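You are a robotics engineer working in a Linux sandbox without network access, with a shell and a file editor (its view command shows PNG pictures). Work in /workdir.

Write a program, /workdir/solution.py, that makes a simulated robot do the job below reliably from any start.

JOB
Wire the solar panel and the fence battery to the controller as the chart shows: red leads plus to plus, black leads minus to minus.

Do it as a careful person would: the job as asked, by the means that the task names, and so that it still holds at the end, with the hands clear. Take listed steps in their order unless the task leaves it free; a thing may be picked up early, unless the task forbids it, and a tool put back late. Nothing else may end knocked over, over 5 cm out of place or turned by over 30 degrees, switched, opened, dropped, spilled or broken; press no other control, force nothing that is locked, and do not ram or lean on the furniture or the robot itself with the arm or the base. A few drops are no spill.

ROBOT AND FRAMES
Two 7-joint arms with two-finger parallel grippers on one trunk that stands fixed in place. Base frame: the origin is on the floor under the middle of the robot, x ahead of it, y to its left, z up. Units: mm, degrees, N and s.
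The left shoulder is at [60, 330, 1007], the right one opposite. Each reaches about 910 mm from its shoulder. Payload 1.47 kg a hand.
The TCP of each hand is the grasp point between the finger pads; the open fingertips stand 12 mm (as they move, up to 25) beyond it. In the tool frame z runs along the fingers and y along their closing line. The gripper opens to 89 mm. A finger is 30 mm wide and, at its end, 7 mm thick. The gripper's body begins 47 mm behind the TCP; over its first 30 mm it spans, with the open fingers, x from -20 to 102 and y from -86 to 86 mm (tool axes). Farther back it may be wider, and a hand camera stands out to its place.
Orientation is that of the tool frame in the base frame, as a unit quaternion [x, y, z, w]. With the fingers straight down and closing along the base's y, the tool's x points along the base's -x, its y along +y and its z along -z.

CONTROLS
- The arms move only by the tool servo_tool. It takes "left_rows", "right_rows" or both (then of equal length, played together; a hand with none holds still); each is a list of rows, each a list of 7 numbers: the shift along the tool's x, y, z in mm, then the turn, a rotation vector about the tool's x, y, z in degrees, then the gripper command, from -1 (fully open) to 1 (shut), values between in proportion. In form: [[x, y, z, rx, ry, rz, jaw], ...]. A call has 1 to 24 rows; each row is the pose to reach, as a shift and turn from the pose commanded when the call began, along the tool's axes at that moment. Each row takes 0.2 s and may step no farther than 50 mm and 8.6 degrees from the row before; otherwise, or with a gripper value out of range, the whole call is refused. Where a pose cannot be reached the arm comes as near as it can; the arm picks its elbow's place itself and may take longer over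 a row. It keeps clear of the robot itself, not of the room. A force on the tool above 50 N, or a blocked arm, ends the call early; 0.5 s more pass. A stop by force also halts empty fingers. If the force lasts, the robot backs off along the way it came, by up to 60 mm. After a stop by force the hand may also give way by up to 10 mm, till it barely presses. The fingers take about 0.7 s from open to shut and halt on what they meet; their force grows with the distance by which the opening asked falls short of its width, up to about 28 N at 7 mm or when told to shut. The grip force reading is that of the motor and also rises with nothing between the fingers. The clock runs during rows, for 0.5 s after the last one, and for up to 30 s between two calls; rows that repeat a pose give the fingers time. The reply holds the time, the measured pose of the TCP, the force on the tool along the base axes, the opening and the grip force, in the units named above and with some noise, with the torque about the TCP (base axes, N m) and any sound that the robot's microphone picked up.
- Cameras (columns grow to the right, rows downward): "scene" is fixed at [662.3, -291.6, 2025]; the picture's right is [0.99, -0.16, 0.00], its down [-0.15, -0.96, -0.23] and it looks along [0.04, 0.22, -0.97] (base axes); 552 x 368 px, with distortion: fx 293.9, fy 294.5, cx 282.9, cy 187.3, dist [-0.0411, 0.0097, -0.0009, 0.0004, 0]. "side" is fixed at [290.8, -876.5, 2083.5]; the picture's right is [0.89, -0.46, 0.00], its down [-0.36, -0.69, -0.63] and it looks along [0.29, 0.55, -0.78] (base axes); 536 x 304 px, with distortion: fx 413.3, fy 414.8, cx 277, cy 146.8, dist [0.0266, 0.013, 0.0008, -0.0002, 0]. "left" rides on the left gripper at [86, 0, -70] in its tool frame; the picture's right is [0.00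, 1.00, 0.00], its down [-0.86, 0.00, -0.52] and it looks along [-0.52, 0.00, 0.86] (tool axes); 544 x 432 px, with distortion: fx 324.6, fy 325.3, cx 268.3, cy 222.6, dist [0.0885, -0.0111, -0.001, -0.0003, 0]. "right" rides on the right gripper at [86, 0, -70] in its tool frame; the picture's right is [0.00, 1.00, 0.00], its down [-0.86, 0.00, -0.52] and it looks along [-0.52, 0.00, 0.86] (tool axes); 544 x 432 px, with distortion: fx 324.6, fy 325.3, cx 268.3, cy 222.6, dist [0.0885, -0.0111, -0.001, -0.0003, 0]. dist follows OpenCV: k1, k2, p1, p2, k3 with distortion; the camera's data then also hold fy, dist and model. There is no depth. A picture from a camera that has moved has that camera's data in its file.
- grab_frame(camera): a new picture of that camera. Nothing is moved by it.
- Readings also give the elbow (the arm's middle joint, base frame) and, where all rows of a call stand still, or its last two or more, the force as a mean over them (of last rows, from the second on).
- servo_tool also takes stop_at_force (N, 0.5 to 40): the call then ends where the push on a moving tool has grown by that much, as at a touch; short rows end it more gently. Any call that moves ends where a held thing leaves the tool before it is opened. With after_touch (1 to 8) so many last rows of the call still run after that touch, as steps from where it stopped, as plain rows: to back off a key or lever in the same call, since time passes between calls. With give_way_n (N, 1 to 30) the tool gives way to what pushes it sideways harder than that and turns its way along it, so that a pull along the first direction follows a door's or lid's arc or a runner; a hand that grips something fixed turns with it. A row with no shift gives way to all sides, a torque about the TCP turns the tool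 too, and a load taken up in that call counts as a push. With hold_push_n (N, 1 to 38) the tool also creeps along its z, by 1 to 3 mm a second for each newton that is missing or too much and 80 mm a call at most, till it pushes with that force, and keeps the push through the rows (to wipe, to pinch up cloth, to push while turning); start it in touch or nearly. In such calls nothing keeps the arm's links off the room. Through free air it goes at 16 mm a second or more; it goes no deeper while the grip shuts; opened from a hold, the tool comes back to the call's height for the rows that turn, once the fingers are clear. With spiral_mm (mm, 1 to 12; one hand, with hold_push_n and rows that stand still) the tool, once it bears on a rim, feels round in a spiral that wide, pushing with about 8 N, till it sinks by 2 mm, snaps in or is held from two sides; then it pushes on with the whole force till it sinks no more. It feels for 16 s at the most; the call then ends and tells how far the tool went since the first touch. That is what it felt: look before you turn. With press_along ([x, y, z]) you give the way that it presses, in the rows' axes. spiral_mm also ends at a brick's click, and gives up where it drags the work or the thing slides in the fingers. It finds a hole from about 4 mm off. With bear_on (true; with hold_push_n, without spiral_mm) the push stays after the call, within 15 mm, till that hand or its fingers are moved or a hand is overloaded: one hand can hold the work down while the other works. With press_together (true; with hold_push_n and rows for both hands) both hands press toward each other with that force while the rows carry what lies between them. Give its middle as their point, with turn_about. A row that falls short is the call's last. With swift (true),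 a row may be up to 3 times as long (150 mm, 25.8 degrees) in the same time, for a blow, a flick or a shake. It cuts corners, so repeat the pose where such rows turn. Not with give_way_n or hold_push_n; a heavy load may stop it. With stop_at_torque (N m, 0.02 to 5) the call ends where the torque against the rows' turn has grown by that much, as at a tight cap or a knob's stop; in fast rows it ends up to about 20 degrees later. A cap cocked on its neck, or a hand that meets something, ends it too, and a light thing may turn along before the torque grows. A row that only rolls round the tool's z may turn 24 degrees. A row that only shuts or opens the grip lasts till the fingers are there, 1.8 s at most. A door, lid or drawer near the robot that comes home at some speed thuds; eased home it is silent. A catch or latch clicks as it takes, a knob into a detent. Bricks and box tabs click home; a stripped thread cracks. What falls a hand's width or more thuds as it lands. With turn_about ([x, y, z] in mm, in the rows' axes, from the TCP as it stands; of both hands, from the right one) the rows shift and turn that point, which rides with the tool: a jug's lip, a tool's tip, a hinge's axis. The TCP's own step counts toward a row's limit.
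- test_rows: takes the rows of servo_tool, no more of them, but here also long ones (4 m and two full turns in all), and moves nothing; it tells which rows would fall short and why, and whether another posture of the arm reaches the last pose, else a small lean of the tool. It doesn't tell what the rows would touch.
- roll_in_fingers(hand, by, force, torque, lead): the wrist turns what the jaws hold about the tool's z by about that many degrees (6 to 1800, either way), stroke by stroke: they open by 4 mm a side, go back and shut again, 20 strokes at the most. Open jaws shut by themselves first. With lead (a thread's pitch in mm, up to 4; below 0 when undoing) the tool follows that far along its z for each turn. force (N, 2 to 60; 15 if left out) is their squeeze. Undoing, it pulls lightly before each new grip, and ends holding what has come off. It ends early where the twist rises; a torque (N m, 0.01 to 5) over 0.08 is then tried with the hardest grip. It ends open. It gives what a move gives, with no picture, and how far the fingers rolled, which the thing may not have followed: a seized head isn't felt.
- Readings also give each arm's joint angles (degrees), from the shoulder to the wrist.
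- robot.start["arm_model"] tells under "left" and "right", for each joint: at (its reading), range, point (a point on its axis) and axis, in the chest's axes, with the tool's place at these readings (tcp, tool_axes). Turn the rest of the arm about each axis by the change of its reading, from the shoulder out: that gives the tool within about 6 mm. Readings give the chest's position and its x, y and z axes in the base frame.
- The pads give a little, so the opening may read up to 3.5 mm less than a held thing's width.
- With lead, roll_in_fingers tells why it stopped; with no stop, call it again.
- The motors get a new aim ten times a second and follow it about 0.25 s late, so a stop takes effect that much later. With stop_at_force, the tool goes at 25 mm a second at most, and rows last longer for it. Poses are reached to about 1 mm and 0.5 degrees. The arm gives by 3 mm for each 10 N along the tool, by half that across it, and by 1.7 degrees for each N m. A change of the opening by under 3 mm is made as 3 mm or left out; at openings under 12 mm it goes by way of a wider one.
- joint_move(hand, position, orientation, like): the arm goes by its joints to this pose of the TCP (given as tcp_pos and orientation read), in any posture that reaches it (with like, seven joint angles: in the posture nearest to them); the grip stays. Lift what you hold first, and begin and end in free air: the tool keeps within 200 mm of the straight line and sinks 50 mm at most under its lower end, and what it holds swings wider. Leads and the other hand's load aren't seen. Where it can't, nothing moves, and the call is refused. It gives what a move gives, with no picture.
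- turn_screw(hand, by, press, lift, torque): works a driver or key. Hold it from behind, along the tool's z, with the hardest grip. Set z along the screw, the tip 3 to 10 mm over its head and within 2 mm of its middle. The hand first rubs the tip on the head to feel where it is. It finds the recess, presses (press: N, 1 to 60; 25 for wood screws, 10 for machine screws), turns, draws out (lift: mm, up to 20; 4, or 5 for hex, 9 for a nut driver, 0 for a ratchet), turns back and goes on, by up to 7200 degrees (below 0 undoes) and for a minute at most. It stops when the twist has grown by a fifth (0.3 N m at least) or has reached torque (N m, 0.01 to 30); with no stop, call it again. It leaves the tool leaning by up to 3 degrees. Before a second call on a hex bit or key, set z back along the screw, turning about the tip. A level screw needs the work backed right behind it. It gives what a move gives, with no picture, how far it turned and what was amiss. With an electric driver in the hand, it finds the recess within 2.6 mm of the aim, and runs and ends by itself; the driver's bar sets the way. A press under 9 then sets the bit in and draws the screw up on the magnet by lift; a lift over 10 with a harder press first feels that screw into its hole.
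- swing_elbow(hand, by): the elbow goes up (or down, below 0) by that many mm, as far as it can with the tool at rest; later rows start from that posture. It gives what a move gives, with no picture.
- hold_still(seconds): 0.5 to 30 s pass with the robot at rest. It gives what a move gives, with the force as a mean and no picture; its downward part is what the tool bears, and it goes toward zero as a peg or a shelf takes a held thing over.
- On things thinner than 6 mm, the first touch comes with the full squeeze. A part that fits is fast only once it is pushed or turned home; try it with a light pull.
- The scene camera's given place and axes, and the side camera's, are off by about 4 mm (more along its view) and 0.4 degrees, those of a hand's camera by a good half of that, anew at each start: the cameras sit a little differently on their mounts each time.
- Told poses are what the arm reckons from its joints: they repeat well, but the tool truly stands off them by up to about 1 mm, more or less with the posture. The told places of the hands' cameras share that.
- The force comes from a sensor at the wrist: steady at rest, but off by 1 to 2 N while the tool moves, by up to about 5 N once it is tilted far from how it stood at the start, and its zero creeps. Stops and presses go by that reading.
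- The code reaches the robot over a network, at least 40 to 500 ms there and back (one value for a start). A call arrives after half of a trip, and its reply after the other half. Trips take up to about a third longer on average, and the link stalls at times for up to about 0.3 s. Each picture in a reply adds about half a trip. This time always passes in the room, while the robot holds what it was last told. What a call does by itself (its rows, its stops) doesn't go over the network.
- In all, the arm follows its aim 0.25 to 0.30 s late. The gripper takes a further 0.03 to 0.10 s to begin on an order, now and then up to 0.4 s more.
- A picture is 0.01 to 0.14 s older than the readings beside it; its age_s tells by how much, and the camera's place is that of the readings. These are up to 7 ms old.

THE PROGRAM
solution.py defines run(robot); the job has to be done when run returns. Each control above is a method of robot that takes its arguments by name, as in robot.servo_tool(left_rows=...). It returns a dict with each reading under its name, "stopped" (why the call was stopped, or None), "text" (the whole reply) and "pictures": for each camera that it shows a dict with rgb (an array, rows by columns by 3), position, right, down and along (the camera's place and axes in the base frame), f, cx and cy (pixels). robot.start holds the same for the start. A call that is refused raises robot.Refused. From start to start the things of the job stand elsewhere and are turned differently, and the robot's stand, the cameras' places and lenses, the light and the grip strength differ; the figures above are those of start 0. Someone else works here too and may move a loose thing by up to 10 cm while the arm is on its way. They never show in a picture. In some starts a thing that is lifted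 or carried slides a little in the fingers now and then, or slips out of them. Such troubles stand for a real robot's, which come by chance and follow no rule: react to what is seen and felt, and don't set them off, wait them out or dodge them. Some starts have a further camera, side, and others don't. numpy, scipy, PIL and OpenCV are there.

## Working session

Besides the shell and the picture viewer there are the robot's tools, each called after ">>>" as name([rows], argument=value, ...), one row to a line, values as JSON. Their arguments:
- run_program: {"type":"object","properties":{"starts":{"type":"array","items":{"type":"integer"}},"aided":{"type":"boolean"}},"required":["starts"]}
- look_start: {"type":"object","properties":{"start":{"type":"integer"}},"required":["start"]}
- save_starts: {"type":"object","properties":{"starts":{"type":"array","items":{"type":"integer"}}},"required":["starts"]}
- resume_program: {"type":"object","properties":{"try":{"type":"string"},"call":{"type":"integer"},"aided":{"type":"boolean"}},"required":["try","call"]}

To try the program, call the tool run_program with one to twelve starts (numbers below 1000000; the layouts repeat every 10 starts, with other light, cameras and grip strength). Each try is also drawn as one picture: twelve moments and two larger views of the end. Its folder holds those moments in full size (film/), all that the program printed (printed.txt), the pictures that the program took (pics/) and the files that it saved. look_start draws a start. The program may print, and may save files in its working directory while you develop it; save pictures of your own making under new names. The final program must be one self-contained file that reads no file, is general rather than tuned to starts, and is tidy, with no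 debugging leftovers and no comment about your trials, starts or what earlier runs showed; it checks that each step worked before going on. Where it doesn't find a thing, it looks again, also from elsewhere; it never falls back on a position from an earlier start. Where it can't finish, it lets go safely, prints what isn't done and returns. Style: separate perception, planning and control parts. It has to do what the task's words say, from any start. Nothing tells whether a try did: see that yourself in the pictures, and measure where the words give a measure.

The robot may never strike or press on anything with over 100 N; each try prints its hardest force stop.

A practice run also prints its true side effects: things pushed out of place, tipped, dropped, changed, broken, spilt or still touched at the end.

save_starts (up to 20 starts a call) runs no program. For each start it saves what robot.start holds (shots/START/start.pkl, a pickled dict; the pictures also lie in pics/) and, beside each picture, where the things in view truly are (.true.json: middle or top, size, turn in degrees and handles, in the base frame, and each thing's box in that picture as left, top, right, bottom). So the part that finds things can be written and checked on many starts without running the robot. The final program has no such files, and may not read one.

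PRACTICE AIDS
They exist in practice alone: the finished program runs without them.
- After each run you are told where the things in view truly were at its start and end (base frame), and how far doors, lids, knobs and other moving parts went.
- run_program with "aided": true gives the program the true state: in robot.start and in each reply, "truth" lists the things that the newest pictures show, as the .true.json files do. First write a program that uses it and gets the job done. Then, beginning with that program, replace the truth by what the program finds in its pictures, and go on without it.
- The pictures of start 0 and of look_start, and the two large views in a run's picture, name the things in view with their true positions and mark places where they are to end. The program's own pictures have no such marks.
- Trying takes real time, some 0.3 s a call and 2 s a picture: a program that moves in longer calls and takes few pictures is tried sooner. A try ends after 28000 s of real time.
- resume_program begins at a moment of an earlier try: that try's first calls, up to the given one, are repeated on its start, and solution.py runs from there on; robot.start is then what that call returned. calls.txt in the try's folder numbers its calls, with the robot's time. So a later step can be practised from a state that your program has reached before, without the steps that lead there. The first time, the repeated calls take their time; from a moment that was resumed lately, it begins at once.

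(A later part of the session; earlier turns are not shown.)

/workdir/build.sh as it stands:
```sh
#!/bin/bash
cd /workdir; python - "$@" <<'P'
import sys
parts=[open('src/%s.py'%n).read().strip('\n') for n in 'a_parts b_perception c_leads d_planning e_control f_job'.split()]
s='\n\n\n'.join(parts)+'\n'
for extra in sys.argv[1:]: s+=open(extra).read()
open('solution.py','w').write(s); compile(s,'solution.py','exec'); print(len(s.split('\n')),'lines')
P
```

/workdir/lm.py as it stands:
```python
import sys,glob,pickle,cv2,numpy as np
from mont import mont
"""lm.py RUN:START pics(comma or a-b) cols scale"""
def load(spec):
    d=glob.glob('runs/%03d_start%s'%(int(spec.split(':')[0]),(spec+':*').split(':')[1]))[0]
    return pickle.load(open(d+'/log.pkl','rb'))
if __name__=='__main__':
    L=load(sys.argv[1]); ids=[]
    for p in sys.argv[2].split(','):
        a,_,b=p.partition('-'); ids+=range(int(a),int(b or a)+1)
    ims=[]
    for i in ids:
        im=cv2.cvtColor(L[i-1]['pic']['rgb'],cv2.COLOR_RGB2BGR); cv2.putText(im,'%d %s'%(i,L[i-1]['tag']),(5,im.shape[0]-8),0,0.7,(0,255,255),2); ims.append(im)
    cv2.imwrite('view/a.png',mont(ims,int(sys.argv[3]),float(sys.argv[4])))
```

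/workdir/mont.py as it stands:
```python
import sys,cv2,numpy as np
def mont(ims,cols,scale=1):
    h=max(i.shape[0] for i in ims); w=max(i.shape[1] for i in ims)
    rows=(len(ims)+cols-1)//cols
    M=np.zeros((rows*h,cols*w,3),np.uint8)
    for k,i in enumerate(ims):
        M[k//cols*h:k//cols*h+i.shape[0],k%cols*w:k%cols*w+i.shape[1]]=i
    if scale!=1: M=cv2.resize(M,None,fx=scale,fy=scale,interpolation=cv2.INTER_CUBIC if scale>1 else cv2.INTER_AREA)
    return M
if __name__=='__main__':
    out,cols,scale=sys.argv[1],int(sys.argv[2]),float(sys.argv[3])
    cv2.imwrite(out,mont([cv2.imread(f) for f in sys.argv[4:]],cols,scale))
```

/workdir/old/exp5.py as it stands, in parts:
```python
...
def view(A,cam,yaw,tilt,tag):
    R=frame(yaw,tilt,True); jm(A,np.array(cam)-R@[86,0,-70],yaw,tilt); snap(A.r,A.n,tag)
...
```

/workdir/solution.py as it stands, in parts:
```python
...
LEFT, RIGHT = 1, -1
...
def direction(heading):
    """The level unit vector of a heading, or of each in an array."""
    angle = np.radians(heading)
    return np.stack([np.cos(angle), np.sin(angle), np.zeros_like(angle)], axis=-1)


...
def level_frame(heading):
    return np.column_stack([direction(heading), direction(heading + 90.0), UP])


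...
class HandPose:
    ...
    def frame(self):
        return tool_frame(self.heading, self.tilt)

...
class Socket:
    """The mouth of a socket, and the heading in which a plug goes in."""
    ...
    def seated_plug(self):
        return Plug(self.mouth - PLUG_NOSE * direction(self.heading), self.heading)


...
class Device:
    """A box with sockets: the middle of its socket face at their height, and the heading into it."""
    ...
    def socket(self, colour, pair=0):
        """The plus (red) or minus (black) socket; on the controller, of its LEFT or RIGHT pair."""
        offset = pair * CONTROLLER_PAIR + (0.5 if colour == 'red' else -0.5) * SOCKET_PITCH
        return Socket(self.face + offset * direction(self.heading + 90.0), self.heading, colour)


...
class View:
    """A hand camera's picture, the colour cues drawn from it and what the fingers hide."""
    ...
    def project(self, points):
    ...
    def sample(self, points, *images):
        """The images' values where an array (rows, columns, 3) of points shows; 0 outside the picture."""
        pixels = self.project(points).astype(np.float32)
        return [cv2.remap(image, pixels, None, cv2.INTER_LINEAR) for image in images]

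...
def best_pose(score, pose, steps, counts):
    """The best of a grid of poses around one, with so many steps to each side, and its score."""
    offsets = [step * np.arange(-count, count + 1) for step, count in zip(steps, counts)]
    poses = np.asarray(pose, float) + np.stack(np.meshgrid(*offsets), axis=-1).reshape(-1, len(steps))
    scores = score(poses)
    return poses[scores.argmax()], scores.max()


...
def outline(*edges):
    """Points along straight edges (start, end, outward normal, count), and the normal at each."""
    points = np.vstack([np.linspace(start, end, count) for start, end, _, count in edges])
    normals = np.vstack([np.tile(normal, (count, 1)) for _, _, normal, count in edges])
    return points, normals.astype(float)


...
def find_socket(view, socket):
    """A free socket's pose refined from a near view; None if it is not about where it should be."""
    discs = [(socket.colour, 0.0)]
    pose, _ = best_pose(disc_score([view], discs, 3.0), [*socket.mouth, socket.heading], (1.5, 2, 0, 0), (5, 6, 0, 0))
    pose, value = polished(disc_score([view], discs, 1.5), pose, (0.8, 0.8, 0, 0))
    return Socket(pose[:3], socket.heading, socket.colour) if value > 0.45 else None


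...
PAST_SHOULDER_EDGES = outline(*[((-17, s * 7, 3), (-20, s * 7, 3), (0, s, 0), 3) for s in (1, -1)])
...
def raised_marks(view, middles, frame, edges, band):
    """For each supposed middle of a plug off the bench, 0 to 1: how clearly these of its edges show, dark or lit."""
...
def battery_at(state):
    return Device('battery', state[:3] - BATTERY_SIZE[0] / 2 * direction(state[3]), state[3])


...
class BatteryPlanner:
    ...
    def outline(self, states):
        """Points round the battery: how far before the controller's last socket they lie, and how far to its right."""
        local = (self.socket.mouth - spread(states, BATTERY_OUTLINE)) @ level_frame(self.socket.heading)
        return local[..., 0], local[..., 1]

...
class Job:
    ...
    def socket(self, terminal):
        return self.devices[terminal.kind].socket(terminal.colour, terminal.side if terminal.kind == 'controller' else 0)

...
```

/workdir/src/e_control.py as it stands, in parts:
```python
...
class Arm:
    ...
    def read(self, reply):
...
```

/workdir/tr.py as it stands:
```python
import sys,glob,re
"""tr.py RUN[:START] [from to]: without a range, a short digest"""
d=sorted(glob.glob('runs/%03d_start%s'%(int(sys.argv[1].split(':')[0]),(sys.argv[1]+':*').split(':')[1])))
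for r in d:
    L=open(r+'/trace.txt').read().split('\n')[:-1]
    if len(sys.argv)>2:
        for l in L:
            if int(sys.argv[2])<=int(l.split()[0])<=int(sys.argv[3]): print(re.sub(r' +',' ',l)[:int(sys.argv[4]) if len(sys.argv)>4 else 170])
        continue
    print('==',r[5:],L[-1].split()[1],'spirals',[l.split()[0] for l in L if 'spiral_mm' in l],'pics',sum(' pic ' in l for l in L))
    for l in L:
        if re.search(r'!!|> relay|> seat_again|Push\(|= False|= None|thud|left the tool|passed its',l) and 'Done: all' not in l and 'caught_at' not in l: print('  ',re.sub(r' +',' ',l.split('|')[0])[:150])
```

>>> run_program(starts=[112,114,123], aided=true)

```text
start 112: the program ran to its end; ended at 4045 s after 1859 calls; force stops 0; side effects: none; picture: runs/034_start112/film.png
truly, at the start (base frame, mm): red lead middle [598.0, 600.0, 743.0]; red plug middle [708.0, 582.0, 747.0], turned -113.0 degrees; red plug middle [687.0, 532.0, 747.0], turned -113.0 degrees; black lead middle [576.0, 284.0, 743.0]; black plug middle [648.0, 369.0, 747.0], turned -54.0 degrees; black plug middle [679.0, 325.0, 747.0], turned -54.0 degrees; red lead middle [788.0, -142.0, 743.0]; red plug middle [890.0, -188.0, 747.0], turned -128.0 degrees; red plug middle [855.0, -229.0, 747.0], turned -128.0 degrees; black lead middle [694.0, -511.0, 743.0]; black plug middle [764.0, -425.0, 747.0], turned -53.0 degrees; black plug middle [797.0, -468.0, 747.0], turned -53.0 degrees; fence battery middle [624.0, -88.0, 793.0], turned -70.0 degrees
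truly, at the end (base frame, mm): red lead middle [584.0, 191.0, 760.0]; red plug middle [687.0, 266.0, 778.0], turned -90.0 degrees; red plug middle [686.0, 115.0, 778.0], turned -90.0 degrees; black lead middle [584.0, 145.0, 759.0]; black plug middle [686.0, 220.0, 778.0], turned -90.0 degrees; black plug middle [687.0, 70.0, 778.0], turned -90.0 degrees; red lead middle [542.0, -55.0, 757.0]; red plug middle [687.0, 10.0, 778.0], turned -89.0 degrees; red plug middle [569.0, -133.0, 778.0], turned -55.0 degrees; black lead middle [553.0, -92.0, 782.0]; black plug middle [596.0, -169.0, 778.0], turned -55.0 degrees; black plug middle [687.0, -34.0, 778.0], turned -92.0 degrees
Setback at the controller's battery plus socket: the plug does not go home
Done: all eight plugs are seated.
TRUTH r[687, 266, 778]/0 r[686, 115, 778]/0~91 b[686, 220, 778]/0 b[687, 70, 778]/0~91 r[687, 10, 778]/1 r[569, -133, 778]/35~91 b[596, -169, 778]/35 b[687, -34, 778]/-2 BAT[632, -115, 793]/36
time 4045.4 calls 1859

start 114: the program ran to its end; ended at 943 s after 417 calls; force stops 0; side effects: none; picture: runs/034_start114/film.png
truly, at the start (base frame, mm): red lead middle [716.0, 513.0, 743.0]; red plug middle [821.0, 549.0, 747.0], turned -85.0 degrees; red plug middle [825.0, 495.0, 747.0], turned -85.0 degrees; black lead middle [545.0, 313.0, 743.0]; black plug middle [643.0, 365.0, 747.0], turned -76.0 degrees; black plug middle [656.0, 312.0, 747.0], turned -76.0 degrees; red lead middle [605.0, -337.0, 743.0]; red plug middle [708.0, -294.0, 747.0], turned -81.0 degrees; red plug middle [716.0, -347.0, 747.0], turned -81.0 degrees; black lead middle [567.0, -494.0, 743.0]; black plug middle [648.0, -418.0, 747.0], turned -61.0 degrees; black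 plug middle [674.0, -466.0, 747.0], turned -61.0 degrees; fence battery middle [618.0, -66.0, 793.0], turned -54.0 degrees
truly, at the end (base frame, mm): red lead middle [716.0, 513.0, 743.0]; red plug middle [821.0, 549.0, 747.0], turned -85.0 degrees; red plug middle [825.0, 495.0, 747.0], turned -85.0 degrees; black lead middle [545.0, 313.0, 743.0]; black plug middle [643.0, 365.0, 747.0], turned -76.0 degrees; black plug middle [656.0, 312.0, 747.0], turned -76.0 degrees; red lead middle [547.0, -55.0, 759.0]; red plug middle [686.0, 10.0, 778.0], turned -90.0 degrees; red plug middle [556.0, -136.0, 778.0], turned -37.0 degrees; black lead middle [557.0, -88.0, 766.0]; black plug middle [592.0, -163.0, 778.0], turned -37.0 degrees; black plug middle [686.0, -34.0, 778.0], turned -91.0 degrees; fence battery middle [610.0, -100.0, 793.0], turned -36.0 degrees
Setback at the controller's battery plus socket: the fingers came down on something
Setback at the controller's battery plus socket: the fingers came down on something
Giving up: the arm fell short of its goal
Not done: no plug is seated in the controller's panel minus socket, the panel's minus socket, the controller's panel plus socket, the panel's plus socket.
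TRUTH r[821, 549, 747]/5 r[825, 495, 747]/5 b[643, 365, 747]/14 b[656, 312, 747]/14 r[686, 10, 778]/0 r[556, -136, 778]/53 b[592, -163, 778]/53 b[686, -34, 778]/-1 BAT[610, -100, 793]/54
time 943.4 calls 417

start 123: the program ran to its end; ended at 1704 s after 673 calls; force stops 0; side effects: none; picture: runs/034_start123/film.png
truly, at the start (base frame, mm): red lead middle [604.0, 569.0, 743.0]; red plug middle [715.0, 558.0, 747.0], turned -110.0 degrees; red plug middle [697.0, 507.0, 747.0], turned -110.0 degrees; black lead middle [534.0, 331.0, 743.0]; black plug middle [641.0, 361.0, 747.0], turned -88.0 degrees; black plug middle [643.0, 307.0, 747.0], turned -88.0 degrees; red lead middle [757.0, -293.0, 743.0]; red plug middle [853.0, -237.0, 747.0], turned -74.0 degrees; red plug middle [868.0, -289.0, 747.0], turned -73.0 degrees; black lead middle [563.0, -403.0, 743.0]; black plug middle [673.0, -395.0, 747.0], turned -100.0 degrees; black plug middle [664.0, -448.0, 747.0], turned -100.0 degrees; fence battery middle [705.0, -190.0, 793.0], turned -121.0 degrees
truly, at the end (base frame, mm): red lead middle [584.0, 191.0, 761.0]; red plug middle [687.0, 266.0, 778.0], turned -90.0 degrees; red plug middle [686.0, 115.0, 778.0], turned -90.0 degrees; black lead middle [584.0, 145.0, 759.0]; black plug middle [686.0, 220.0, 778.0], turned -90.0 degrees; black plug middle [686.0, 70.0, 778.0], turned -90.0 degrees; red lead middle [576.0, -43.0, 759.0]; red plug middle [687.0, 10.0, 778.0], turned -90.0 degrees; red plug middle [665.0, -139.0, 778.0], turned -122.0 degrees; black lead middle [583.0, -83.0, 763.0]; black plug middle [641.0, -177.0, 778.0], turned -122.0 degrees; black plug middle [686.0, -34.0, 778.0], turned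 -90.0 degrees; fence battery middle [704.0, -190.0, 793.0], turned -122.0 degrees
Done: all eight plugs are seated.
TRUTH r[687, 266, 778]/0 r[686, 115, 778]/0 b[686, 220, 778]/0~91 b[686, 70, 778]/0 r[687, 10, 778]/0 r[665, -139, 778]/-32 b[641, -177, 778]/-32 b[686, -34, 778]/0 BAT[704, -190, 793]/-32
time 1704.0 calls 673
```

```bash
cd /workdir && python tr.py 034 | cut -c1-130 | head -70; grep SHORT runs/034_start*/trace.txt | cut -c1-400 | head
```

```text
== 034_start112 4045s spirals ['67', '72', '86', '91', '726', '1079'] pics 251
    17 29s pushes_aside = [Push(270 -0.15 120)] 
    75 200s find_hole = False 
    76 202s plug_in = False 
    94 259s find_hole = False 
    95 261s plug_in = False 
    97 264s !! Setback at the controller's battery plus socket: the plug does not go home
    162 394s > seat_again the controller's battery plus socket
    193 490s > seat_again the controller's battery plus socket
    301 732s > seat_again the battery's minus socket
    353 841s > seat_again the battery's minus socket
    408 964s > seat_again the battery's minus socket
    467 1085s > seat_again the battery's minus socket
    530 1214s > seat_again the battery's minus socket
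    586 1328s > seat_again the battery's minus socket
    648 1462s > seat_again the battery's minus socket
    707 1582s > seat_again the battery's minus socket
    786 1751s > seat_again the battery's minus socket
    820 1837s pushes_back = [Push(90 0.30 100)] 
    831 1858s . [ 681.9 -187. 829.7] f [0.8 0. 0.4] w 50.0 stopped in row 2 (right hand): the held thing left the tool;
    887 1968s > seat_again the controller's panel minus socket
    926 2088s > seat_again the controller's panel minus socket
   1030 2330s > seat_again the controller's panel plus socket
   1061 2425s > seat_again the controller's panel plus socket
   1139 2590s pushes_aside = [Push(270 -0.30 110)] 
   1188 2665s > seat_again the battery's minus socket
   1250 2796s > seat_again the battery's minus socket
   1304 2907s > seat_again the battery's minus socket
   1361 3029s > seat_again the battery's minus socket
   1417 3142s > seat_again the battery's minus socket
   1472 3262s > seat_again the battery's minus socket
   1526 3372s > seat_again the battery's minus socket
   1581 3492s > seat_again the battery's minus socket
   1640 3612s > seat_again the battery's minus socket
   1701 3745s > seat_again the battery's minus socket
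   1730 3822s pushes_back = [Push(90 0.30 110)] 
   1763 3871s pushes_aside = [Push(270 -0.15 120)] 
   1831 4002s pushes_back = [Push(90 0.15 120)] 
== 034_start114 943s spirals [] pics 56
    19 31s pushes_aside = [Push(270 -0.15 170)] 
    25 40s > relay red L(P([ 707.7 -295.9 750.2] 10 s1.14) P([ 716.3 -348.5 750.2] 8 s1.11) s2.04)
    45 102s pushes_aside = [Push(270 -0.15 170)] 
    83 167s !! Setback at the controller's battery plus socket: the fingers came down on something
    100 194s !! Setback at the controller's battery plus socket: the fingers came down on something
    107 203s > relay red L(P([ 710.5 -347.9 750.2] 14 s1.06) P([ 712.7 -374.3 750.2] 28 s0.96) s1.93)
    161 344s > seat_again the controller's battery plus socket
    191 437s > seat_again the controller's battery plus socket
    293 669s > seat_again the battery's minus socket
    324 745s > seat_again the battery's minus socket
    385 894s pushes_back = [Push(90 0.30 150)] 
    417 943s !! Giving up: the arm fell short of its goal
    417 943s !! Not done: no plug is seated in the controller's panel minus socket, the panel's minus socket, the controller's pan
== 034_start123 1704s spirals [] pics 70
    27 46s > relay red L(P([ 853. -238. 749.6] 16 s1.11) P([ 868.2 -289.4 749.6] 15 s1.09) s1.97)
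    95 195s > seat_again the controller's battery plus socket
    131 301s > seat_again the controller's battery plus socket
    168 414s > seat_again the controller's battery plus socket
    296 708s > seat_again the battery's minus socket
    334 823s > seat_again the battery's minus socket
    454 1103s > seat_again the controller's panel minus socket
    486 1209s > seat_again the controller's panel minus socket
    583 1454s > seat_again the controller's panel plus socket
    609 1551s > seat_again the controller's panel plus socket
runs/034_start112/trace.txt:  29    60s    SHORT at H([642. -98. 830.] 94 -10) q [-16.  68.  74.  76. -72.  89. -38.] goal [H([592.   1. 829.] 111 -12), H([598.  -7. 829.] 109 -12), H([604. -16. 829.] 108 -12), H([609. -25. 829.] 106 -12), H([614. -34. 829.] 105 -12), H([619. -43. 829.] 103 -12), H([623. -52. 829.] 102 -12), H([628. -62. 829.] 100 -12), H([632. -71. 829.] 99 -12), H([635. -81. 829
runs/034_start112/trace.txt: 829  1856s    SHORT at H([ 687. -198.  830.] 123 10) q [-30.  72.  75.  71. -57.  82. -88.] goal [H([ 667. -296.  829.] 95 12), H([ 671. -285.  829.] 98 12), H([ 674. -275.  829.] 101 12), H([ 677. -264.  829.] 104 12), H([ 679. -253.  829.] 107 12), H([ 681. -242.  829.] 110 12), H([ 682. -230.  829.] 113 12), H([ 682. -219.  829.] 116 12), H([ 682. -208.  829.] 119 1
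runs/034_start112/trace.txt:1151  2618s    SHORT at H([ 652. -105.  831.] 94 -10) q [-16.  70.  75.  73. -73.  91. -40.] goal [H([570. -34. 829.] 126 -12), H([580. -39. 829.] 122 -12), H([590. -45. 829.] 120 -12), H([599. -52. 829.] 116 -12), H([607. -59. 829.] 114 -12), H([616. -66. 829.] 110 -12), H([624. -74. 829.] 108 -12), H([631. -82. 829.] 104 -12), H([638. -91. 829.] 102 -12), H([ 645. -10
runs/034_start112/trace.txt:1739  3842s    SHORT at H([ 691. -196.  830.] 124 11) q [-28.  73.  76.  67. -58.  84. -90.] goal [H([ 670. -304.  829.] 93 12), H([ 674. -293.  829.] 96 12), H([ 678. -283.  829.] 99 12), H([ 681. -272.  829.] 102 12), H([ 683. -261.  829.] 105 12), H([ 685. -250.  829.] 108 12), H([ 686. -239.  829.] 111 12), H([ 687. -228.  829.] 114 12), H([ 687. -217.  829.] 117 12
runs/034_start112/trace.txt:1775  3898s    SHORT at H([ 646. -109.  830.] 110 -11) q [-20.  69.  77.  80. -76.  88. -53.] goal [H([573. -33. 829.] 126 -12), H([580. -40. 829.] 125 -12), H([588. -47. 829.] 123 -12), H([595. -54. 829.] 122 -12), H([603. -61. 829.] 120 -12), H([610. -69. 829.] 119 -12), H([617. -77. 829.] 117 -12), H([623. -84. 829.] 116 -12), H([630. -92. 829.] 114 -12), H([ 636. -1
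runs/034_start112/trace.txt:1840  4022s    SHORT at H([ 693. -200.  830.] 125 10) q [-28.  71.  73.  67. -55.  82. -91.] goal [H([ 714. -308.  829.] 108 12), H([ 713. -298.  829.] 110 12), H([ 712. -288.  829.] 111 12), H([ 711. -277.  829.] 113 12), H([ 709. -267.  829.] 114 12), H([ 707. -257.  829.] 116 12), H([ 705. -247.  829.] 117 12), H([ 702. -237.  829.] 119 12), H([ 700. -227.  829.] 120
runs/034_start114/trace.txt:  58   133s    SHORT at H([ 663. -109.  831.] 102 -11) q [-16.  70.  75.  73. -74.  89. -49.] goal [H([565.  11. 829.] 126 -12), H([573.   5. 829.] 124 -12), H([580.  -2. 829.] 123 -12), H([588. -10. 829.] 121 -12), H([595. -17. 829.] 120 -12), H([602. -24. 829.] 118 -12), H([609. -32. 829.] 117 -12), H([615. -40. 829.] 115 -12), H([622. -48. 829.] 114 -12), H([628. -56
runs/034_start114/trace.txt: 394   915s    SHORT at H([ 698. -166.  831.] 143 11) q [ -18.   74.   73.   56.  -57.   89. -109.] goal [H([ 705. -317.  829.] 100 12), H([ 708. -306.  829.] 103 12), H([ 710. -295.  829.] 106 12), H([ 712. -284.  829.] 109 12), H([ 713. -273.  829.] 112 12), H([ 714. -262.  829.] 115 12), H([ 714. -251.  829.] 118 12), H([ 713. -240.  829.] 121 12), H([ 712. -228.  82
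runs/034_start114/trace.txt: 417   943s    SHORT at H([ 523. -203.  900.] 59 48) q [ -65.   87.  106.  126.   99.  -54. -175.] goal [H([ 586. -237.  900.] 84 48)] ['right hand out of reach, approached as far as the arm can: row 1 (row 1: joint 7 at its end (1 is at the shoulder); short by 4.0 mm and 2.0 degrees)', "right joints allow a turn about the tool's z of: [360.0, 0.0]"]
```

```bash
cd /workdir && python tr.py 034:112 40 97 175 | grep -v elbow | cut -c1-175; python tr.py 034:114 400 417 170 | cut -c1-170
```

```text
 40 74s pic 10 find_battery H([ 482. -213. 930.] 2 58) q [ -91 67 107 162 -129 64 94]
 40 74s tracked_battery = battery([ 602.9 -203.9 781.1] 2.9) | r[708, 582, 747]/-23 r[687, 532, 747]/-23 b[648, 369, 747]/36 b[679, 325, 747]/36 r[890, -188, 747]/-38 r[855, -
 40 74s pushes_aside = [] 
 40 74s > connect the controller's battery plus socket 0 False
 43 77s pic 11 find_leads H([ 554. -350. 1018.] 0 33) q [-99 59 115 133 -74 60 46]
 45 80s pic 12 find_leads H([ 694. -350. 1018.] 0 33) q [-70 55 94 104 -76 59 40]
 45 80s find_leads = {red:L(P([ 855.4 -228.1 750.1] -37 s1.20) P([ 890.2 -187.7 750.1] -38 s1.19) s2.04), black:L(P([ 797.2 -467.1 750.1] 37 s0.86) P([ 765. -423.7 750.1] 38 s
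 45 80s caught_at = None 
 48 89s . [ 847.9 -186.8 888.5] f [ 0.1 -0.2 -0.1] w 88.8 
 49 89s pic 13 hover H([ 848. -187. 888.] -0 33) q [-19 72 69 59 -86 57 42]
 49 89s plug_near = P([ 891.4 -186.9 750.1] -38 s1.24) | r[708, 582, 747]/-23 r[687, 532, 747]/-23 b[648, 369, 747]/36 b[679, 325, 747]/36 r[890, -188, 747]/-38 r[855, -229, 7
 49 89s > take G(H([ 874. -184. 773.] -8 42) 45) 743.1
 50 91s . [ 847.7 -186.7 893.5] f [ 0.2 -0.5 -0.2] w 44.8 
 54 101s . [ 873.4 -184.3 767.9] f [ 0.3 -0.6 1.1] w 44.8 
 55 102s . [ 873.5 -183.6 769.8] f [-0.5 -0.4 2.9] w 14.0 
 55 102s take = -3.4 
 56 103s carrying_poses = [H([ 863. -184. 778.] -8 42), H([ 863. -349. 818.] -8 42), H([ 586. -349. 1008.] 35 42), H([ 586. -205. 1008.] 35 42), H([559. -40. 836.] 15 42), H([
 59 146s > insert S([701.3 9.9 781.1] 0.2) 42 -3.4
 60 146s pic 14 insert H([626. 10. 816.] 0 42) q [ -15 56 63 105 -109 58 101]
 60 146s held_plug_offset = [0. 0. 0.] 
 60 146s find_socket = S([699.8 11.3 781.1] 0.2) 
 62 150s . [652.1 11.9 800.8] f [-0.8 -0.5 0.2] w 14.0 stopped in row 8 (right hand): the force on the tool changed
 63 151s . [652. 11.1 800.8] f [-4.3 -1.5 0.9] w 14.0 
 64 153s . [652.1 11.2 801. ] f [-7.7 -2.7 0.5] w 14.0 
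 65 154s . [652.1 11.3 801.1] f [-10.9 -3.4 1.3] w 14.0 
 66 156s . [652.3 10.3 801.7] f [-3.3 0. 0. ] w 14.0 
 67 173s . [653.6 13.4 803.1] f [-6.6 1.6 -0.5] w 14.0 spiral_mm
 68 175s . [653.6 12.4 803.4] f [-10.1 -0.9 0.5] w 14.0 
 69 176s . [653.8 13.1 803.4] f [-12. -1.7 2.3] w 14.0 
 70 177s . [653.8 12.9 803.2] f [-11.4 -1.4 0.7] w 14.0 
 71 179s . [653.5 11.5 803.9] f [-4.5 0.7 -0.8] w 14.0 
 72 196s . [653.7 11.9 810.8] f [-7.8 2.3 -0.4] w 14.0 spiral_mm
 73 198s . [653.7 12.2 810.6] f [-10.3 0.8 1. ] w 14.0 
 74 199s . [653.4 12.7 810.4] f [-12.9 -0.9 0.9] w 14.0 
 75 200s . [653.6 11.7 810.6] f [-10. 0.9 0.1] w 14.0 
 75 200s find_hole = False 
 76 202s . [653.5 11.4 810.6] f [-5.4 1.6 -0.8] w 14.0 
 76 202s plug_in = False 
 78 205s . [623.6 11.2 816.6] f [ 0.2 -0.1 0.2] w 14.0 
 79 205s pic 15 insert H([624. 11. 817.] 0 42) q [ -12 52 59 105 -106 54 102]
 79 205s held_plug_offset = [-1. 0.5 0. ] 
 79 205s find_socket = S([699.4 11.1 781.1] 0.2) 
 81 209s . [653.4 10.9 800.5] f [-0.6 -0.3 0.3] w 14.0 stopped in row 9 (right hand): the force on the tool changed
 82 211s . [653.3 11. 800.9] f [-3.7 -0.9 0.3] w 14.0 
 83 212s . [653.5 11.3 800.9] f [-7.4 -1.8 0.4] w 14.0 
 84 214s . [653.5 11.3 801. ] f [-9.6 -1.6 0.5] w 14.0 
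 85 215s . [653.4 11. 801.1] f [-3.7 0.9 -0.9] w 14.0 
 86 232s . [653.9 10.6 800.9] f [-6.4 0. -0.2] w 14.0 spiral_mm
 87 234s . [654.1 11.2 800.9] f [-9.9 -0.9 1.4] w 14.0 
 88 236s . [654.2 11.2 801.2] f [-11.4 -0.9 1. ] w 14.0 
 89 237s . [654.2 11. 801.2] f [-11.6 -1.2 0.9] w 14.0 
 90 239s . [653.8 9.6 801.8] f [-4.1 1. -0.6] w 14.0 
 91 256s . [654. 16.7 803.5] f [-7.1 -0.8 -1.3] w 14.0 spiral_mm
 92 257s . [654.1 16.8 803.6] f [-10.7 -2. -0.3] w 14.0 
 93 258s . [654.1 16.7 803.6] f [-10.7 -1.4 -0.4] w 14.0 
 94 259s . [654. 16.6 803.4] f [-10.5 -2. -0.1] w 14.0 
 94 259s find_hole = False 
 95 261s . [653.9 15.7 804.8] f [-4. 0.6 -0.3] w 14.0 
 95 261s plug_in = False 
 97 264s . [623.1 11.4 815.1] f [ 0.2 -0.2 0.3] w 14.0 
 97 264s !! Setback at the controller's battery plus socket: the plug does not go home
 97 264s > recover
 97 264s release_pose = H([593. 11. 773.] 1 5) 
 404 930s elbow by 45 left 3 q [-100 62 105 147 -88 34 36] [ 522.2 -248.1 970.8]
 406 933s elbow by 117 left 8 q [-99 62 88 152 -40 8 -40] [ 513.9 -236.1 929.6]
 407 933s pic 53 find_battery H([ 514. -236. 930.] 55 58) q [-99 62 88 152 -40 8 -40]
 407 933s tracked_battery = battery([ 582.4 -138.1 781.2] 54.3) | r[821, 549, 747]/5 r[825, 495, 747]/5 b[643, 365, 747]/14 b[656, 312, 747]/14 r[686, 10, 778]/0 r[556, -
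 407 933s pushes_back = [] 
 407 933s > check_sockets -1
 409 936s elbow by -129 left -12 q [-44 59 91 138 54 -55 -88] [ 563.4 -112.8 915.6]
 411 938s pic 54 check_sockets H([611. 9. 899.] 0 48) q [ 6 65 72 87 67 -77 -81]
 411 938s find_socket = S([700.2 10.9 781.2] 0.2) 
 411 938s plug_gap = -0.2 
 411 938s find_socket = S([700.4 -32.5 781.2] 0.2) 
 411 938s plug_gap = 11.2 
 413 940s pic 55 check_sockets H([622. -73. 901.] 30 48) q [ -30 58 83 115 68 -47 -105]
 413 940s find_socket = S([700.4 -34.1 781.2] 0.2) 
 413 940s plug_gap = 1.7 
 415 942s elbow by 25 left 3 q [ -71 63 100 131 110 -33 -171] [ 512.1 -197.5 899.5]
 416 942s pic 56 check_sockets H([ 512. -198. 900.] 54 48) q [ -71 63 100 131 110 -33 -171]
 416 942s find_socket = S([ 565.5 -123.2 781.2] 54.3) 
 416 942s plug_gap = 0.8 
 416 942s find_socket = S([ 601.5 -149.3 781.2] 54.3) 
 416 942s plug_gap = 2.7 
 417 943s SHORT at H([ 523. -203. 900.] 59 48) q [ -65. 87. 106. 126. 99. -54. -175.] goal [H([ 586. -237. 900.] 84 48)] ['right hand out of reach, approached as far as t
 417 943s !! Giving up: the arm fell short of its goal
 417 943s > recover
 417 943s > recover
 417 943s !! Not done: no plug is seated in the controller's panel minus socket, the panel's minus socket, the controller's panel plus socket, the panel's plus socket.
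```

```bash
cd /workdir && python - <<'E'
from lm import *
L=load('034:112')
for i in (14,15):
    e=L[i-1]; print(np.round(e['tcp'],1),[ (t['centre'],t['yaw'],t['tilt']) for t in e['truth'] if t['name']=='red plug'][2:])
print([t for t in L[13]['truth'] if t['name']=='red plug'][2])
E
python tr.py 034:112 240 470 200 | grep -E "find_leads =|seat_again|connect|plug_near|carrying" | sed 's/r\[708.*b\[679, 325, 747\]\/36//' | cut -c1-200;  python tr.py 034:112 240 470 200 | grep -E "pic .* find_leads" | awk '{printf "%s:%s ",$1,$4}'
```

```text
[625.9   9.7 815.5] [([647.0, 9.0, 793.0], -90.0, 98), ([563.0, -215.0, 747.0], -154.0, 90)]
[623.6  11.2 816.6] [([644.0, 11.0, 796.0], -90.0, 104), ([566.0, -202.0, 747.0], -162.0, 90)]
{'name': 'red plug', 'centre': [647.0, 9.0, 793.0], 'size': [14.0, 14.0, 54.0], 'yaw': -90.0, 'tilt': 98, 'foot_top_z': [783.0, 804.0]}
 259 647s > connect the battery's minus socket 0 False
 262 650s find_leads = {red:L( s1.42), black:L(P([ 797.6 -466.9 750.1] 37 s0.86) P([ 765.2 -423.9 750.1] 37 s0.79) s1.50)} | r[708, 582, 747]/-23 r[687, 532, 747]/-23 b[648, 369, 747]/36 b[679, 325, 7
 268 657s plug_near = P([ 763.6 -425.5 750.1] 37 s0.68) |  r[687, 10, 778]/0 r[587, -182, 778]/3 b[764, -425, 747]/37 b
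 275 671s carrying_poses = [H([ 743. -442. 777.] 37 20), H([ 586. -419. 1008.] 35 20), H([ 586. -379. 1008.] 35 20), H([ 528. -230. 816.] 3 42)] 
 296 727s > connect the controller's battery minus socket 1 True
 301 732s find_leads = {red:L( s1.84), black:L(P([ 582.8 -411.3 750.1] -36 s0.76) s1.35)} |  r[687, 10, 778]/0 r[587, -
 301 732s > seat_again the battery's minus socket
 307 744s carrying_poses = [H([ 545. -229. 805.] 3 20), H([ 586. -289. 1008.] 0 35), H([ 586. -389. 1143.] 0 35), H([ 586. -490. 1143.] 35 35), H([ 586. -380. 1008.] 35 20), H([ 538. -220. 836.] 15 20
 328 808s > connect the controller's battery minus socket 2 True
 353 841s find_leads = {red:L( s1.93)} |  r[687, 10, 778]/0 r[587, -182, 778]/2 b[591, -227, 778]/3~91 b[490, -244, 456
 353 841s > seat_again the battery's minus socket
 361 854s carrying_poses = [H([ 545. -231. 804.] 3 20), H([ 586. -291. 1008.] 0 35), H([ 586. -391. 1143.] 0 35), H([ 586. -490. 1143.] 35 35), H([ 586. -379. 1008.] 35 20), H([538. -90. 836.] 15 20),
 383 930s > connect the controller's battery minus socket 3 False
 408 964s find_leads = {red:L( s1.93)} |  r[687, 10, 778]/0 r[587, -182, 778]/2 b[590, -227, 778]/3~91 b[513, -344, 757
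 408 964s > seat_again the battery's minus socket
 415 979s carrying_poses = [H([ 544. -229. 804.] 3 20), H([ 586. -289. 1008.] 0 35), H([ 586. -389. 1143.] 0 35), H([ 586. -490. 1143.] 35 35), H([ 586. -379. 1008.] 35 20), H([ 528. -230. 816.] 3 42)
 442 1053s > connect the controller's battery minus socket 4 False
 467 1085s find_leads = {red:L( s1.92)} |  r[687, 10, 778]/0 r[588, -182, 778]/2~91 b[590, -227, 777]/3~92 b[514, -436,
 467 1085s > seat_again the battery's minus socket
262:36 298:40 301:41 330:44 333:45 335:46 339:47 344:48 348:49 353:50 385:53 388:54 390:55 394:56 399:57 403:58 408:59 444:62 447:63 449:64 453:65 458:66 462:67 467:68 
```

```bash
cd /workdir && python tr.py 034:114 25 108 330 | grep -E "find_leads =|plug_near|> take|take =|laying|!!|tracked" | sed 's/r\[821.*b\[656, 312, 747\]\/14//' | cut -c1-230;  python tr.py 034:112 1745 1790 200 | grep -E "plug_gap|pic|connect|seat_again"|cut -c1-90; python tr.py 034:114 60 100 200 | grep "pic " | cut -c1-40
```

```text
 25 40s find_leads = {red:L(P([ 707.7 -295.9 750.2] 10 s1.14) P([ 716.3 -348.5 750.2] 8 s1.11) s2.04), black:L(P([ 647.9 -419.3 750.2] 28 s0.87) P([ 674.1 -465.7 750.2] 30 s0.82) s1.44)} |  r[708, -294, 747]/9 r[716, -347, 747]/9 
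 25 40s > take G(H([ 539. -347. 773.] -87 20) 26) 743.2
 34 59s take = -3.4 
 34 59s laying_poses = [H([ 732. -412. 946.] -94 20), H([ 698. -412. 972.] -94 20), H([ 608. -412. 904.] -94 20), H([ 540. -412. 780.] -94 20)] 
 45 102s tracked_battery = battery([580.6 -94.5 781.2] 35.7) |  r[711, -347, 747]/13 r[712, -374, 747]/25 b[648, -418, 747]/29 b[674, -466, 747]/29 BAT[618, -66, 793]/36
 51 112s find_leads = {red:L(P([ 712.1 -347.5 750.2] 14 s1.07) P([ 714.7 -373.1 750.2] 24 s0.98) s1.94), black:L(P([ 674.1 -465.9 750.2] 28 s0.88) P([ 648.1 -417.9 750.2] 27 s0.74) s1.40)} |  r[711, -347, 747]/13 r[712, -374, 747]
 71 148s tracked_battery = battery([ 640.1 -230.6 781.2] 9.5) |  r[711, -347, 747]/13 r[712, -374, 747]/25 b[648, -418, 747]/29 b[674, -466, 747]/29 BAT[685, -222, 793]/9
 74 151s find_leads = {red:L(P([ 710.9 -347.9 750.2] 14 s1.08) P([ 711.9 -374.3 750.2] 26 s0.95) s1.94), black:L(P([ 673.7 -465.5 750.2] 28 s0.88) P([ 648.3 -418.1 750.2] 30 s0.74) s1.41)} |  r[711, -347, 747]/13 r[712, -374, 747]
 78 156s plug_near = P([ 711.3 -346.9 750.2] 15 s1.18) |  r[711, -347, 747]/13 r[712, -374, 747]/25 b[648, -418, 747]/29 b[674, -466, 747]/29 BAT[685, -222, 793]/9
 78 156s > take G(H([ 700. -358. 774.] 45 30) 45) 743.2
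 83 167s !! Setback at the controller's battery plus socket: the fingers came down on something
 88 174s tracked_battery = battery([ 639.9 -231.1 781.2] 9.5) |  r[711, -347, 747]/13 r[713, -374, 747]/25 b[648, -418, 747]/29 b[674, -466, 747]/29 BAT[685, -222, 793]/9
 90 176s find_leads = {red:L(P([ 709.5 -349.1 750.2] 14 s1.07) P([ 712.9 -375.1 750.2] 26 s0.95) s1.94), black:L(P([ 674.5 -465.9 750.2] 28 s0.86) P([ 646.7 -419.7 750.2] 27 s0.77) s1.41)} |  r[711, -347, 747]/13 r[713, -374, 747]
 96 184s plug_near = P([ 710.7 -345.7 750.2] 14 s1.19) |  r[711, -347, 747]/13 r[713, -374, 747]/25 b[648, -418, 747]/29 b[674, -466, 747]/29 BAT[685, -222, 793]/9
 96 184s > take G(H([ 698. -358. 773.] 44 42) 45) 743.2
 100 194s !! Setback at the controller's battery plus socket: the fingers came down on something
 105 201s tracked_battery = battery([ 640.4 -230.8 781.2] 9.7) |  r[711, -347, 747]/13 r[713, -374, 747]/25 b[648, -418, 747]/29 b[674, -466, 747]/29 BAT[685, -222, 793]/9
 107 203s find_leads = {red:L(P([ 710.5 -347.9 750.2] 14 s1.06) P([ 712.7 -374.3 750.2] 28 s0.96) s1.93), black:L(P([ 674.1 -465.1 750.2] 30 s0.86) P([ 647.3 -418.9 750.2] 28 s0.74) s1.41)} |  r[711, -347, 747]/13 r[713, -374, 747
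 107 203s > take G(H([ 542. -403. 773.] 88 20) 26) 743.2
1750 3856s pic 238 find_battery H([ 494. -206. 929.] 36 58) q [ -97 62 91 150 -126 15 58]
1753 3860s pic 239 check_sockets H([614. 9. 900.] 0 48) q [ -24 62 82 112 -116 73 97]
1753 3860s plug_gap = -0.7 
1756 3862s pic 240 check_sockets H([ 505. -172. 900.] 37 48) q [ -86 64 90 147 -112 28 49]
1756 3862s plug_gap = 0.8 
1756 3862s plug_gap = 0.7 
1763 3871s pic 241 find_battery H([ 495. -208. 930.] 36 58) q [ -97 63 90 150 -126 15 58]
1768 3880s pic 242 find_leads H([ 554. -350. 1017.] -0 33) q [-99 59 115 133 -74 61 46]
1787 3912s pic 243 find_battery H([ 524. -268. 929.] 18 58) q [-102 66 94 151 -132 30 72]
1787 3912s > connect the controller's battery minus socket 0 False
1790 3915s pic 244 find_leads H([ 543. -200. 1018.] 0 33) q [-75 58 115 130 -80 72 67]
 71 148s pic 13 find_battery H([ 522. -2
 74 151s pic 14 find_leads H([ 552. -350
 78 156s pic 15 hover H([ 674. -393. 890
 88 174s pic 16 find_battery H([ 523. -2
 90 176s pic 17 find_leads H([ 553. -350
 96 184s pic 18 hover H([ 690. -410. 890
```

```bash
cd /workdir && python lm.py 034:114 14,15,54 3 1.0
```

```text
(no output)
```

View /workdir/view/a.png

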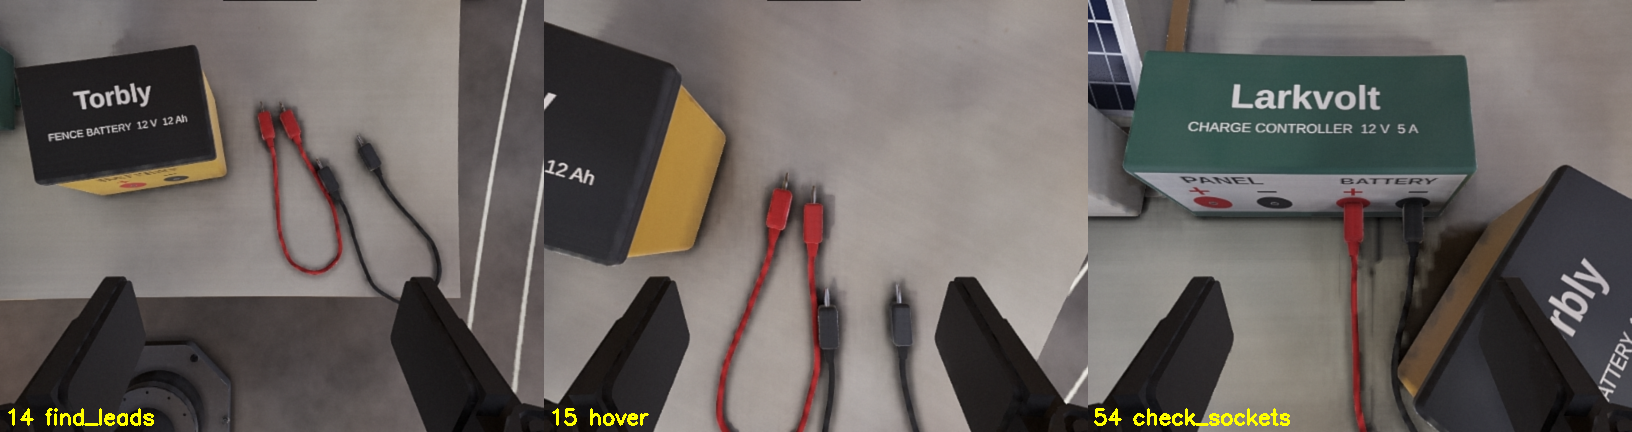

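```bash
cd /workdir && cat > t13.py <<'E'
import pickle,glob,sys,numpy as np,cv2,os
from solution import *
rng=np.random.default_rng(0)
if not os.path.exists('/tmp/g.pkl'):
  cases=[]
  for r in sorted(glob.glob('runs/029_*')+glob.glob('runs/03[014]_*')):
    L=pickle.load(open(r+'/log.pkl','rb'))
    for i,e in enumerate(L):
        if e['tag']!='check_sockets': continue
        v=View(e['pic'],e['tcp'],e['tool'],e['opening'],e['err'])
        dz=rng.uniform(-1,3)
        devs=[Device('controller',np.array([700,40,778.]),0.),Device('panel',np.array([700,243,778.]),0.)]
        for t in e['truth']:
            if 'battery' in t['name']: devs.append(battery_at(np.array([*t['centre'][:2],778.,t['yaw']+90])))
        for d in devs:
            for pair in ((LEFT,RIGHT) if d.kind=='controller' else (0,)):
                for c in ('red','black'):
                    s=d.socket(c,pair); px=v.project(s.mouth)
                    if abs(px[0]-272)>75 or abs(px[1]-210)>50: continue
                    ps=[t for t in e['truth'] if t['name']==c+' plug' and np.linalg.norm(np.array(t['centre'])-s.seated_plug.middle)<16]
                    true=(s.seated_plug.middle-np.array(ps[0]['centre']))@direction(s.heading) if ps else None
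                    if true is not None and true>2: continue
                    seen=find_socket(v,Socket(s.mouth+(*rng.uniform(-2,2,2),dz),s.heading,c))
                    cases.append((r[5:],i+1,v,seen,true is not None,c))
  pickle.dump(cases,open('/tmp/g.pkl','wb'))
cases=pickle.load(open('/tmp/g.pkl','rb'))
def marks(view,m,frame,edges,band,colour):
    p,n=edges
    cue=view.red/0.12 if colour=='red' else view.light/-0.3
    i,o=(view.sample(m[:,None]+(p+k*band*n)@frame.T,cue)[0] for k in(-1,1))
    return np.tanh(i-o).mean(axis=1)
def mk(nose,sh):
    return outline(*[edge for s in (1, -1) for edge in (
    ((-13, s * 7, 3), (nose, s * 7, 3), (0, s, 0), 6),
    ((-15, s * 5, 3), (-15, s * 6, 3), (-1, 0, 0), sh),
    ((-19, s * 4, 0), (-26, s * 3.2, 0), (0, s, 0), 3))])
PN=outline(*[((15, s * 7, 5), (19, s * 7, 5), (0, s, 0), 3) for s in (1, -1)])
for signed,prior,pn,past in ((0,0,0,.3),(0,.01,0,.3),(1,0,0,.3),(1,.008,0,.3),(1,.008,0,.15),(1,.008,0,0),(1,.004,0,0)):
  E=mk(4,4)
  out=[]
  for c in ('red','black'):
    for g in (0,4):
      R=[];V=[];Em=[]
      for name,i,v,seen,has,col in cases:
        if col!=c or seen is None: continue
        fr=level_frame(seen.heading)
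        f=(lambda m,e,b: marks(v,m,fr,e,b,c)) if signed else (lambda m,e,b: raised_marks(v,m,fr,e,b))
        def score(o):
            m=seen.seated_plug.middle+(o+(g,0,0))@fr.T
            return f(m,E,1.2)-past*f(m,PAST_SHOULDER_EDGES,1.2)+prior*o[:,0]
        o,val=best_pose(score,(-6,0,0),(.5,.5,0),(20,5,0))
        (V if has else Em).append(val)
        if has: R.append(-o[0])
      out.append('%s%d %s'%(c[0],g,np.percentile(R,[0,5,50,95,99,100]).round(1))+(' v%.2f e%.2f'%(min(V),max(Em,default=0)) if g==0 else ''))
  print(signed,prior,past,*out,sep=' | ')
print(len(cases),sum(c[3] is None for c in cases))
E
rm -f /tmp/g.pkl; ./build.sh; python t13.py
```

```text
1738 lines
0 | 0 | 0.3 | r0 [2.  2.5 3.  4.  4.  4.5] v0.78 e0.34 | r4 [6.  6.5 7.  8.  8.  8.5] | b0 [-1.   0.   1.   2.5  5.1 12. ] v0.54 e0.37 | b4 [ 3.   4.   5.   6.5  9.1 16. ]
0 | 0.01 | 0.3 | r0 [1.5 2.  2.5 3.5 4.  4. ] v0.75 e0.18 | r4 [5.5 6.  6.5 7.5 8.  8. ] | b0 [-1.  -0.5  0.5  2.3  3.2  3.5] v0.49 e0.26 | b4 [-0.5  3.5  4.5  6.3  7.2  7.5]
1 | 0 | 0.3 | r0 [0.5 1.5 3.  4.  5.  6.5] v0.48 e0.10 | r4 [ 4.5  5.5  7.   8.   9.  10.5] | b0 [-3.5 -0.8  1.   3.   7.2 12. ] v0.34 e0.09 | b4 [-4.   3.   5.   6.8 11.2 16. ]
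1 | 0.008 | 0.3 | r0 [0.5 1.  2.5 4.  4.9 6.5] v0.43 e0.07 | r4 [ 4.5  5.   6.5  8.   8.9 10.5] | b0 [-3.5 -1.   1.   2.8  7.2 12. ] v0.36 e0.12 | b4 [-4.   2.7  4.8  6.5 10.4 16. ]
1 | 0.008 | 0.15 | r0 [0.  0.5 2.  3.3 3.9 4. ] v0.43 e0.07 | r4 [4.  4.5 6.  7.3 7.9 8. ] | b0 [-4.  -1.   0.5  2.   5.6  8.5] v0.35 e0.11 | b4 [-4.   3.   4.5  6.   9.6 12.5]
1 | 0.008 | 0 | r0 [-0.5  0.   1.5  3.   3.   3.5] v0.48 e0.07 | r4 [3.5 4.  5.5 7.  7.  7.5] | b0 [-4.  -1.   0.5  2.   5.6  8.5] v0.35 e0.10 | b4 [-4.   3.   4.5  6.   9.6 12.5]
1 | 0.004 | 0 | r0 [-0.5  0.   1.5  3.   3.4  3.5] v0.49 e0.06 | r4 [3.5 4.  5.5 7.  7.4 7.5] | b0 [-4.  -1.   1.   2.   7.2  8.5] v0.34 e0.09 | b4 [-4.   3.   5.   6.   9.6 12.5]
283 0
```

```bash
cd /workdir && grep -h "> insert" runs/02[5-9]_*/trace.txt runs/03[014]_*/trace.txt | awk '{print $(NF-1)}' | sort -n | uniq -c; for f in runs/02[5-9]_*/trace.txt runs/03[014]_*/trace.txt; do awk -v f=$f '/> insert/{t=$(NF-1); n=$1} /spiral_mm/{print f,n,t}' $f | uniq; done; python - <<'E'
import glob,pickle,numpy as np,re,collections
R=collections.defaultdict(list)
for r in sorted(glob.glob('runs/029_*')+glob.glob('runs/03[014]_*')):
    L=pickle.load(open(r+'/log.pkl','rb')); T=open(r+'/trace.txt').read().split('\n')
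    for k,l in enumerate(T):
        if '> insert' in l:
            tilt=int(float(l.split()[-2])); m=re.search(r'pic (\d+)',T[k+1])
            if not m: continue
            e=L[int(m.group(1))-1]
            t=min([t for t in e['truth'] if 'plug' in t['name']],key=lambda t:np.linalg.norm(np.array(t['centre'])-e['tcp']))
            R[tilt].append(t['tilt']-90-(42-tilt))
for k in R: print(k,len(R[k]),np.percentile(R[k],[0,10,50,90,100]))
E
```

```text
      2 -2
      4 10
    254 20
     34 30
     15 42
runs/025_start3/trace.txt 282 20
runs/025_start4/trace.txt 106 20
runs/025_start5/trace.txt 97 20
runs/025_start5/trace.txt 169 30
runs/027_start5/trace.txt 95 20
runs/027_start5/trace.txt 144 20
runs/029_start0/trace.txt 220 42
runs/029_start5/trace.txt 138 20
runs/029_start9/trace.txt 33 20
runs/029_start9/trace.txt 64 20
runs/030_start100/trace.txt 301 20
runs/030_start101/trace.txt 191 20
runs/030_start106/trace.txt 284 20
runs/030_start108/trace.txt 284 20
runs/031_start112/trace.txt 1267 20
runs/031_start124/trace.txt 96 20
runs/034_start112/trace.txt 59 42
runs/034_start112/trace.txt 718 20
runs/034_start112/trace.txt 1071 20
20 214 [-10.   -1.    0.    2.7   7. ]
30 20 [-5.  -1.   0.   1.1  3. ]
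42 12 [-9.  0.  0.  2.  8.]
10 3 [0. 0. 0. 0. 0.]
-2 2 [0. 0. 0. 0. 0.]
```

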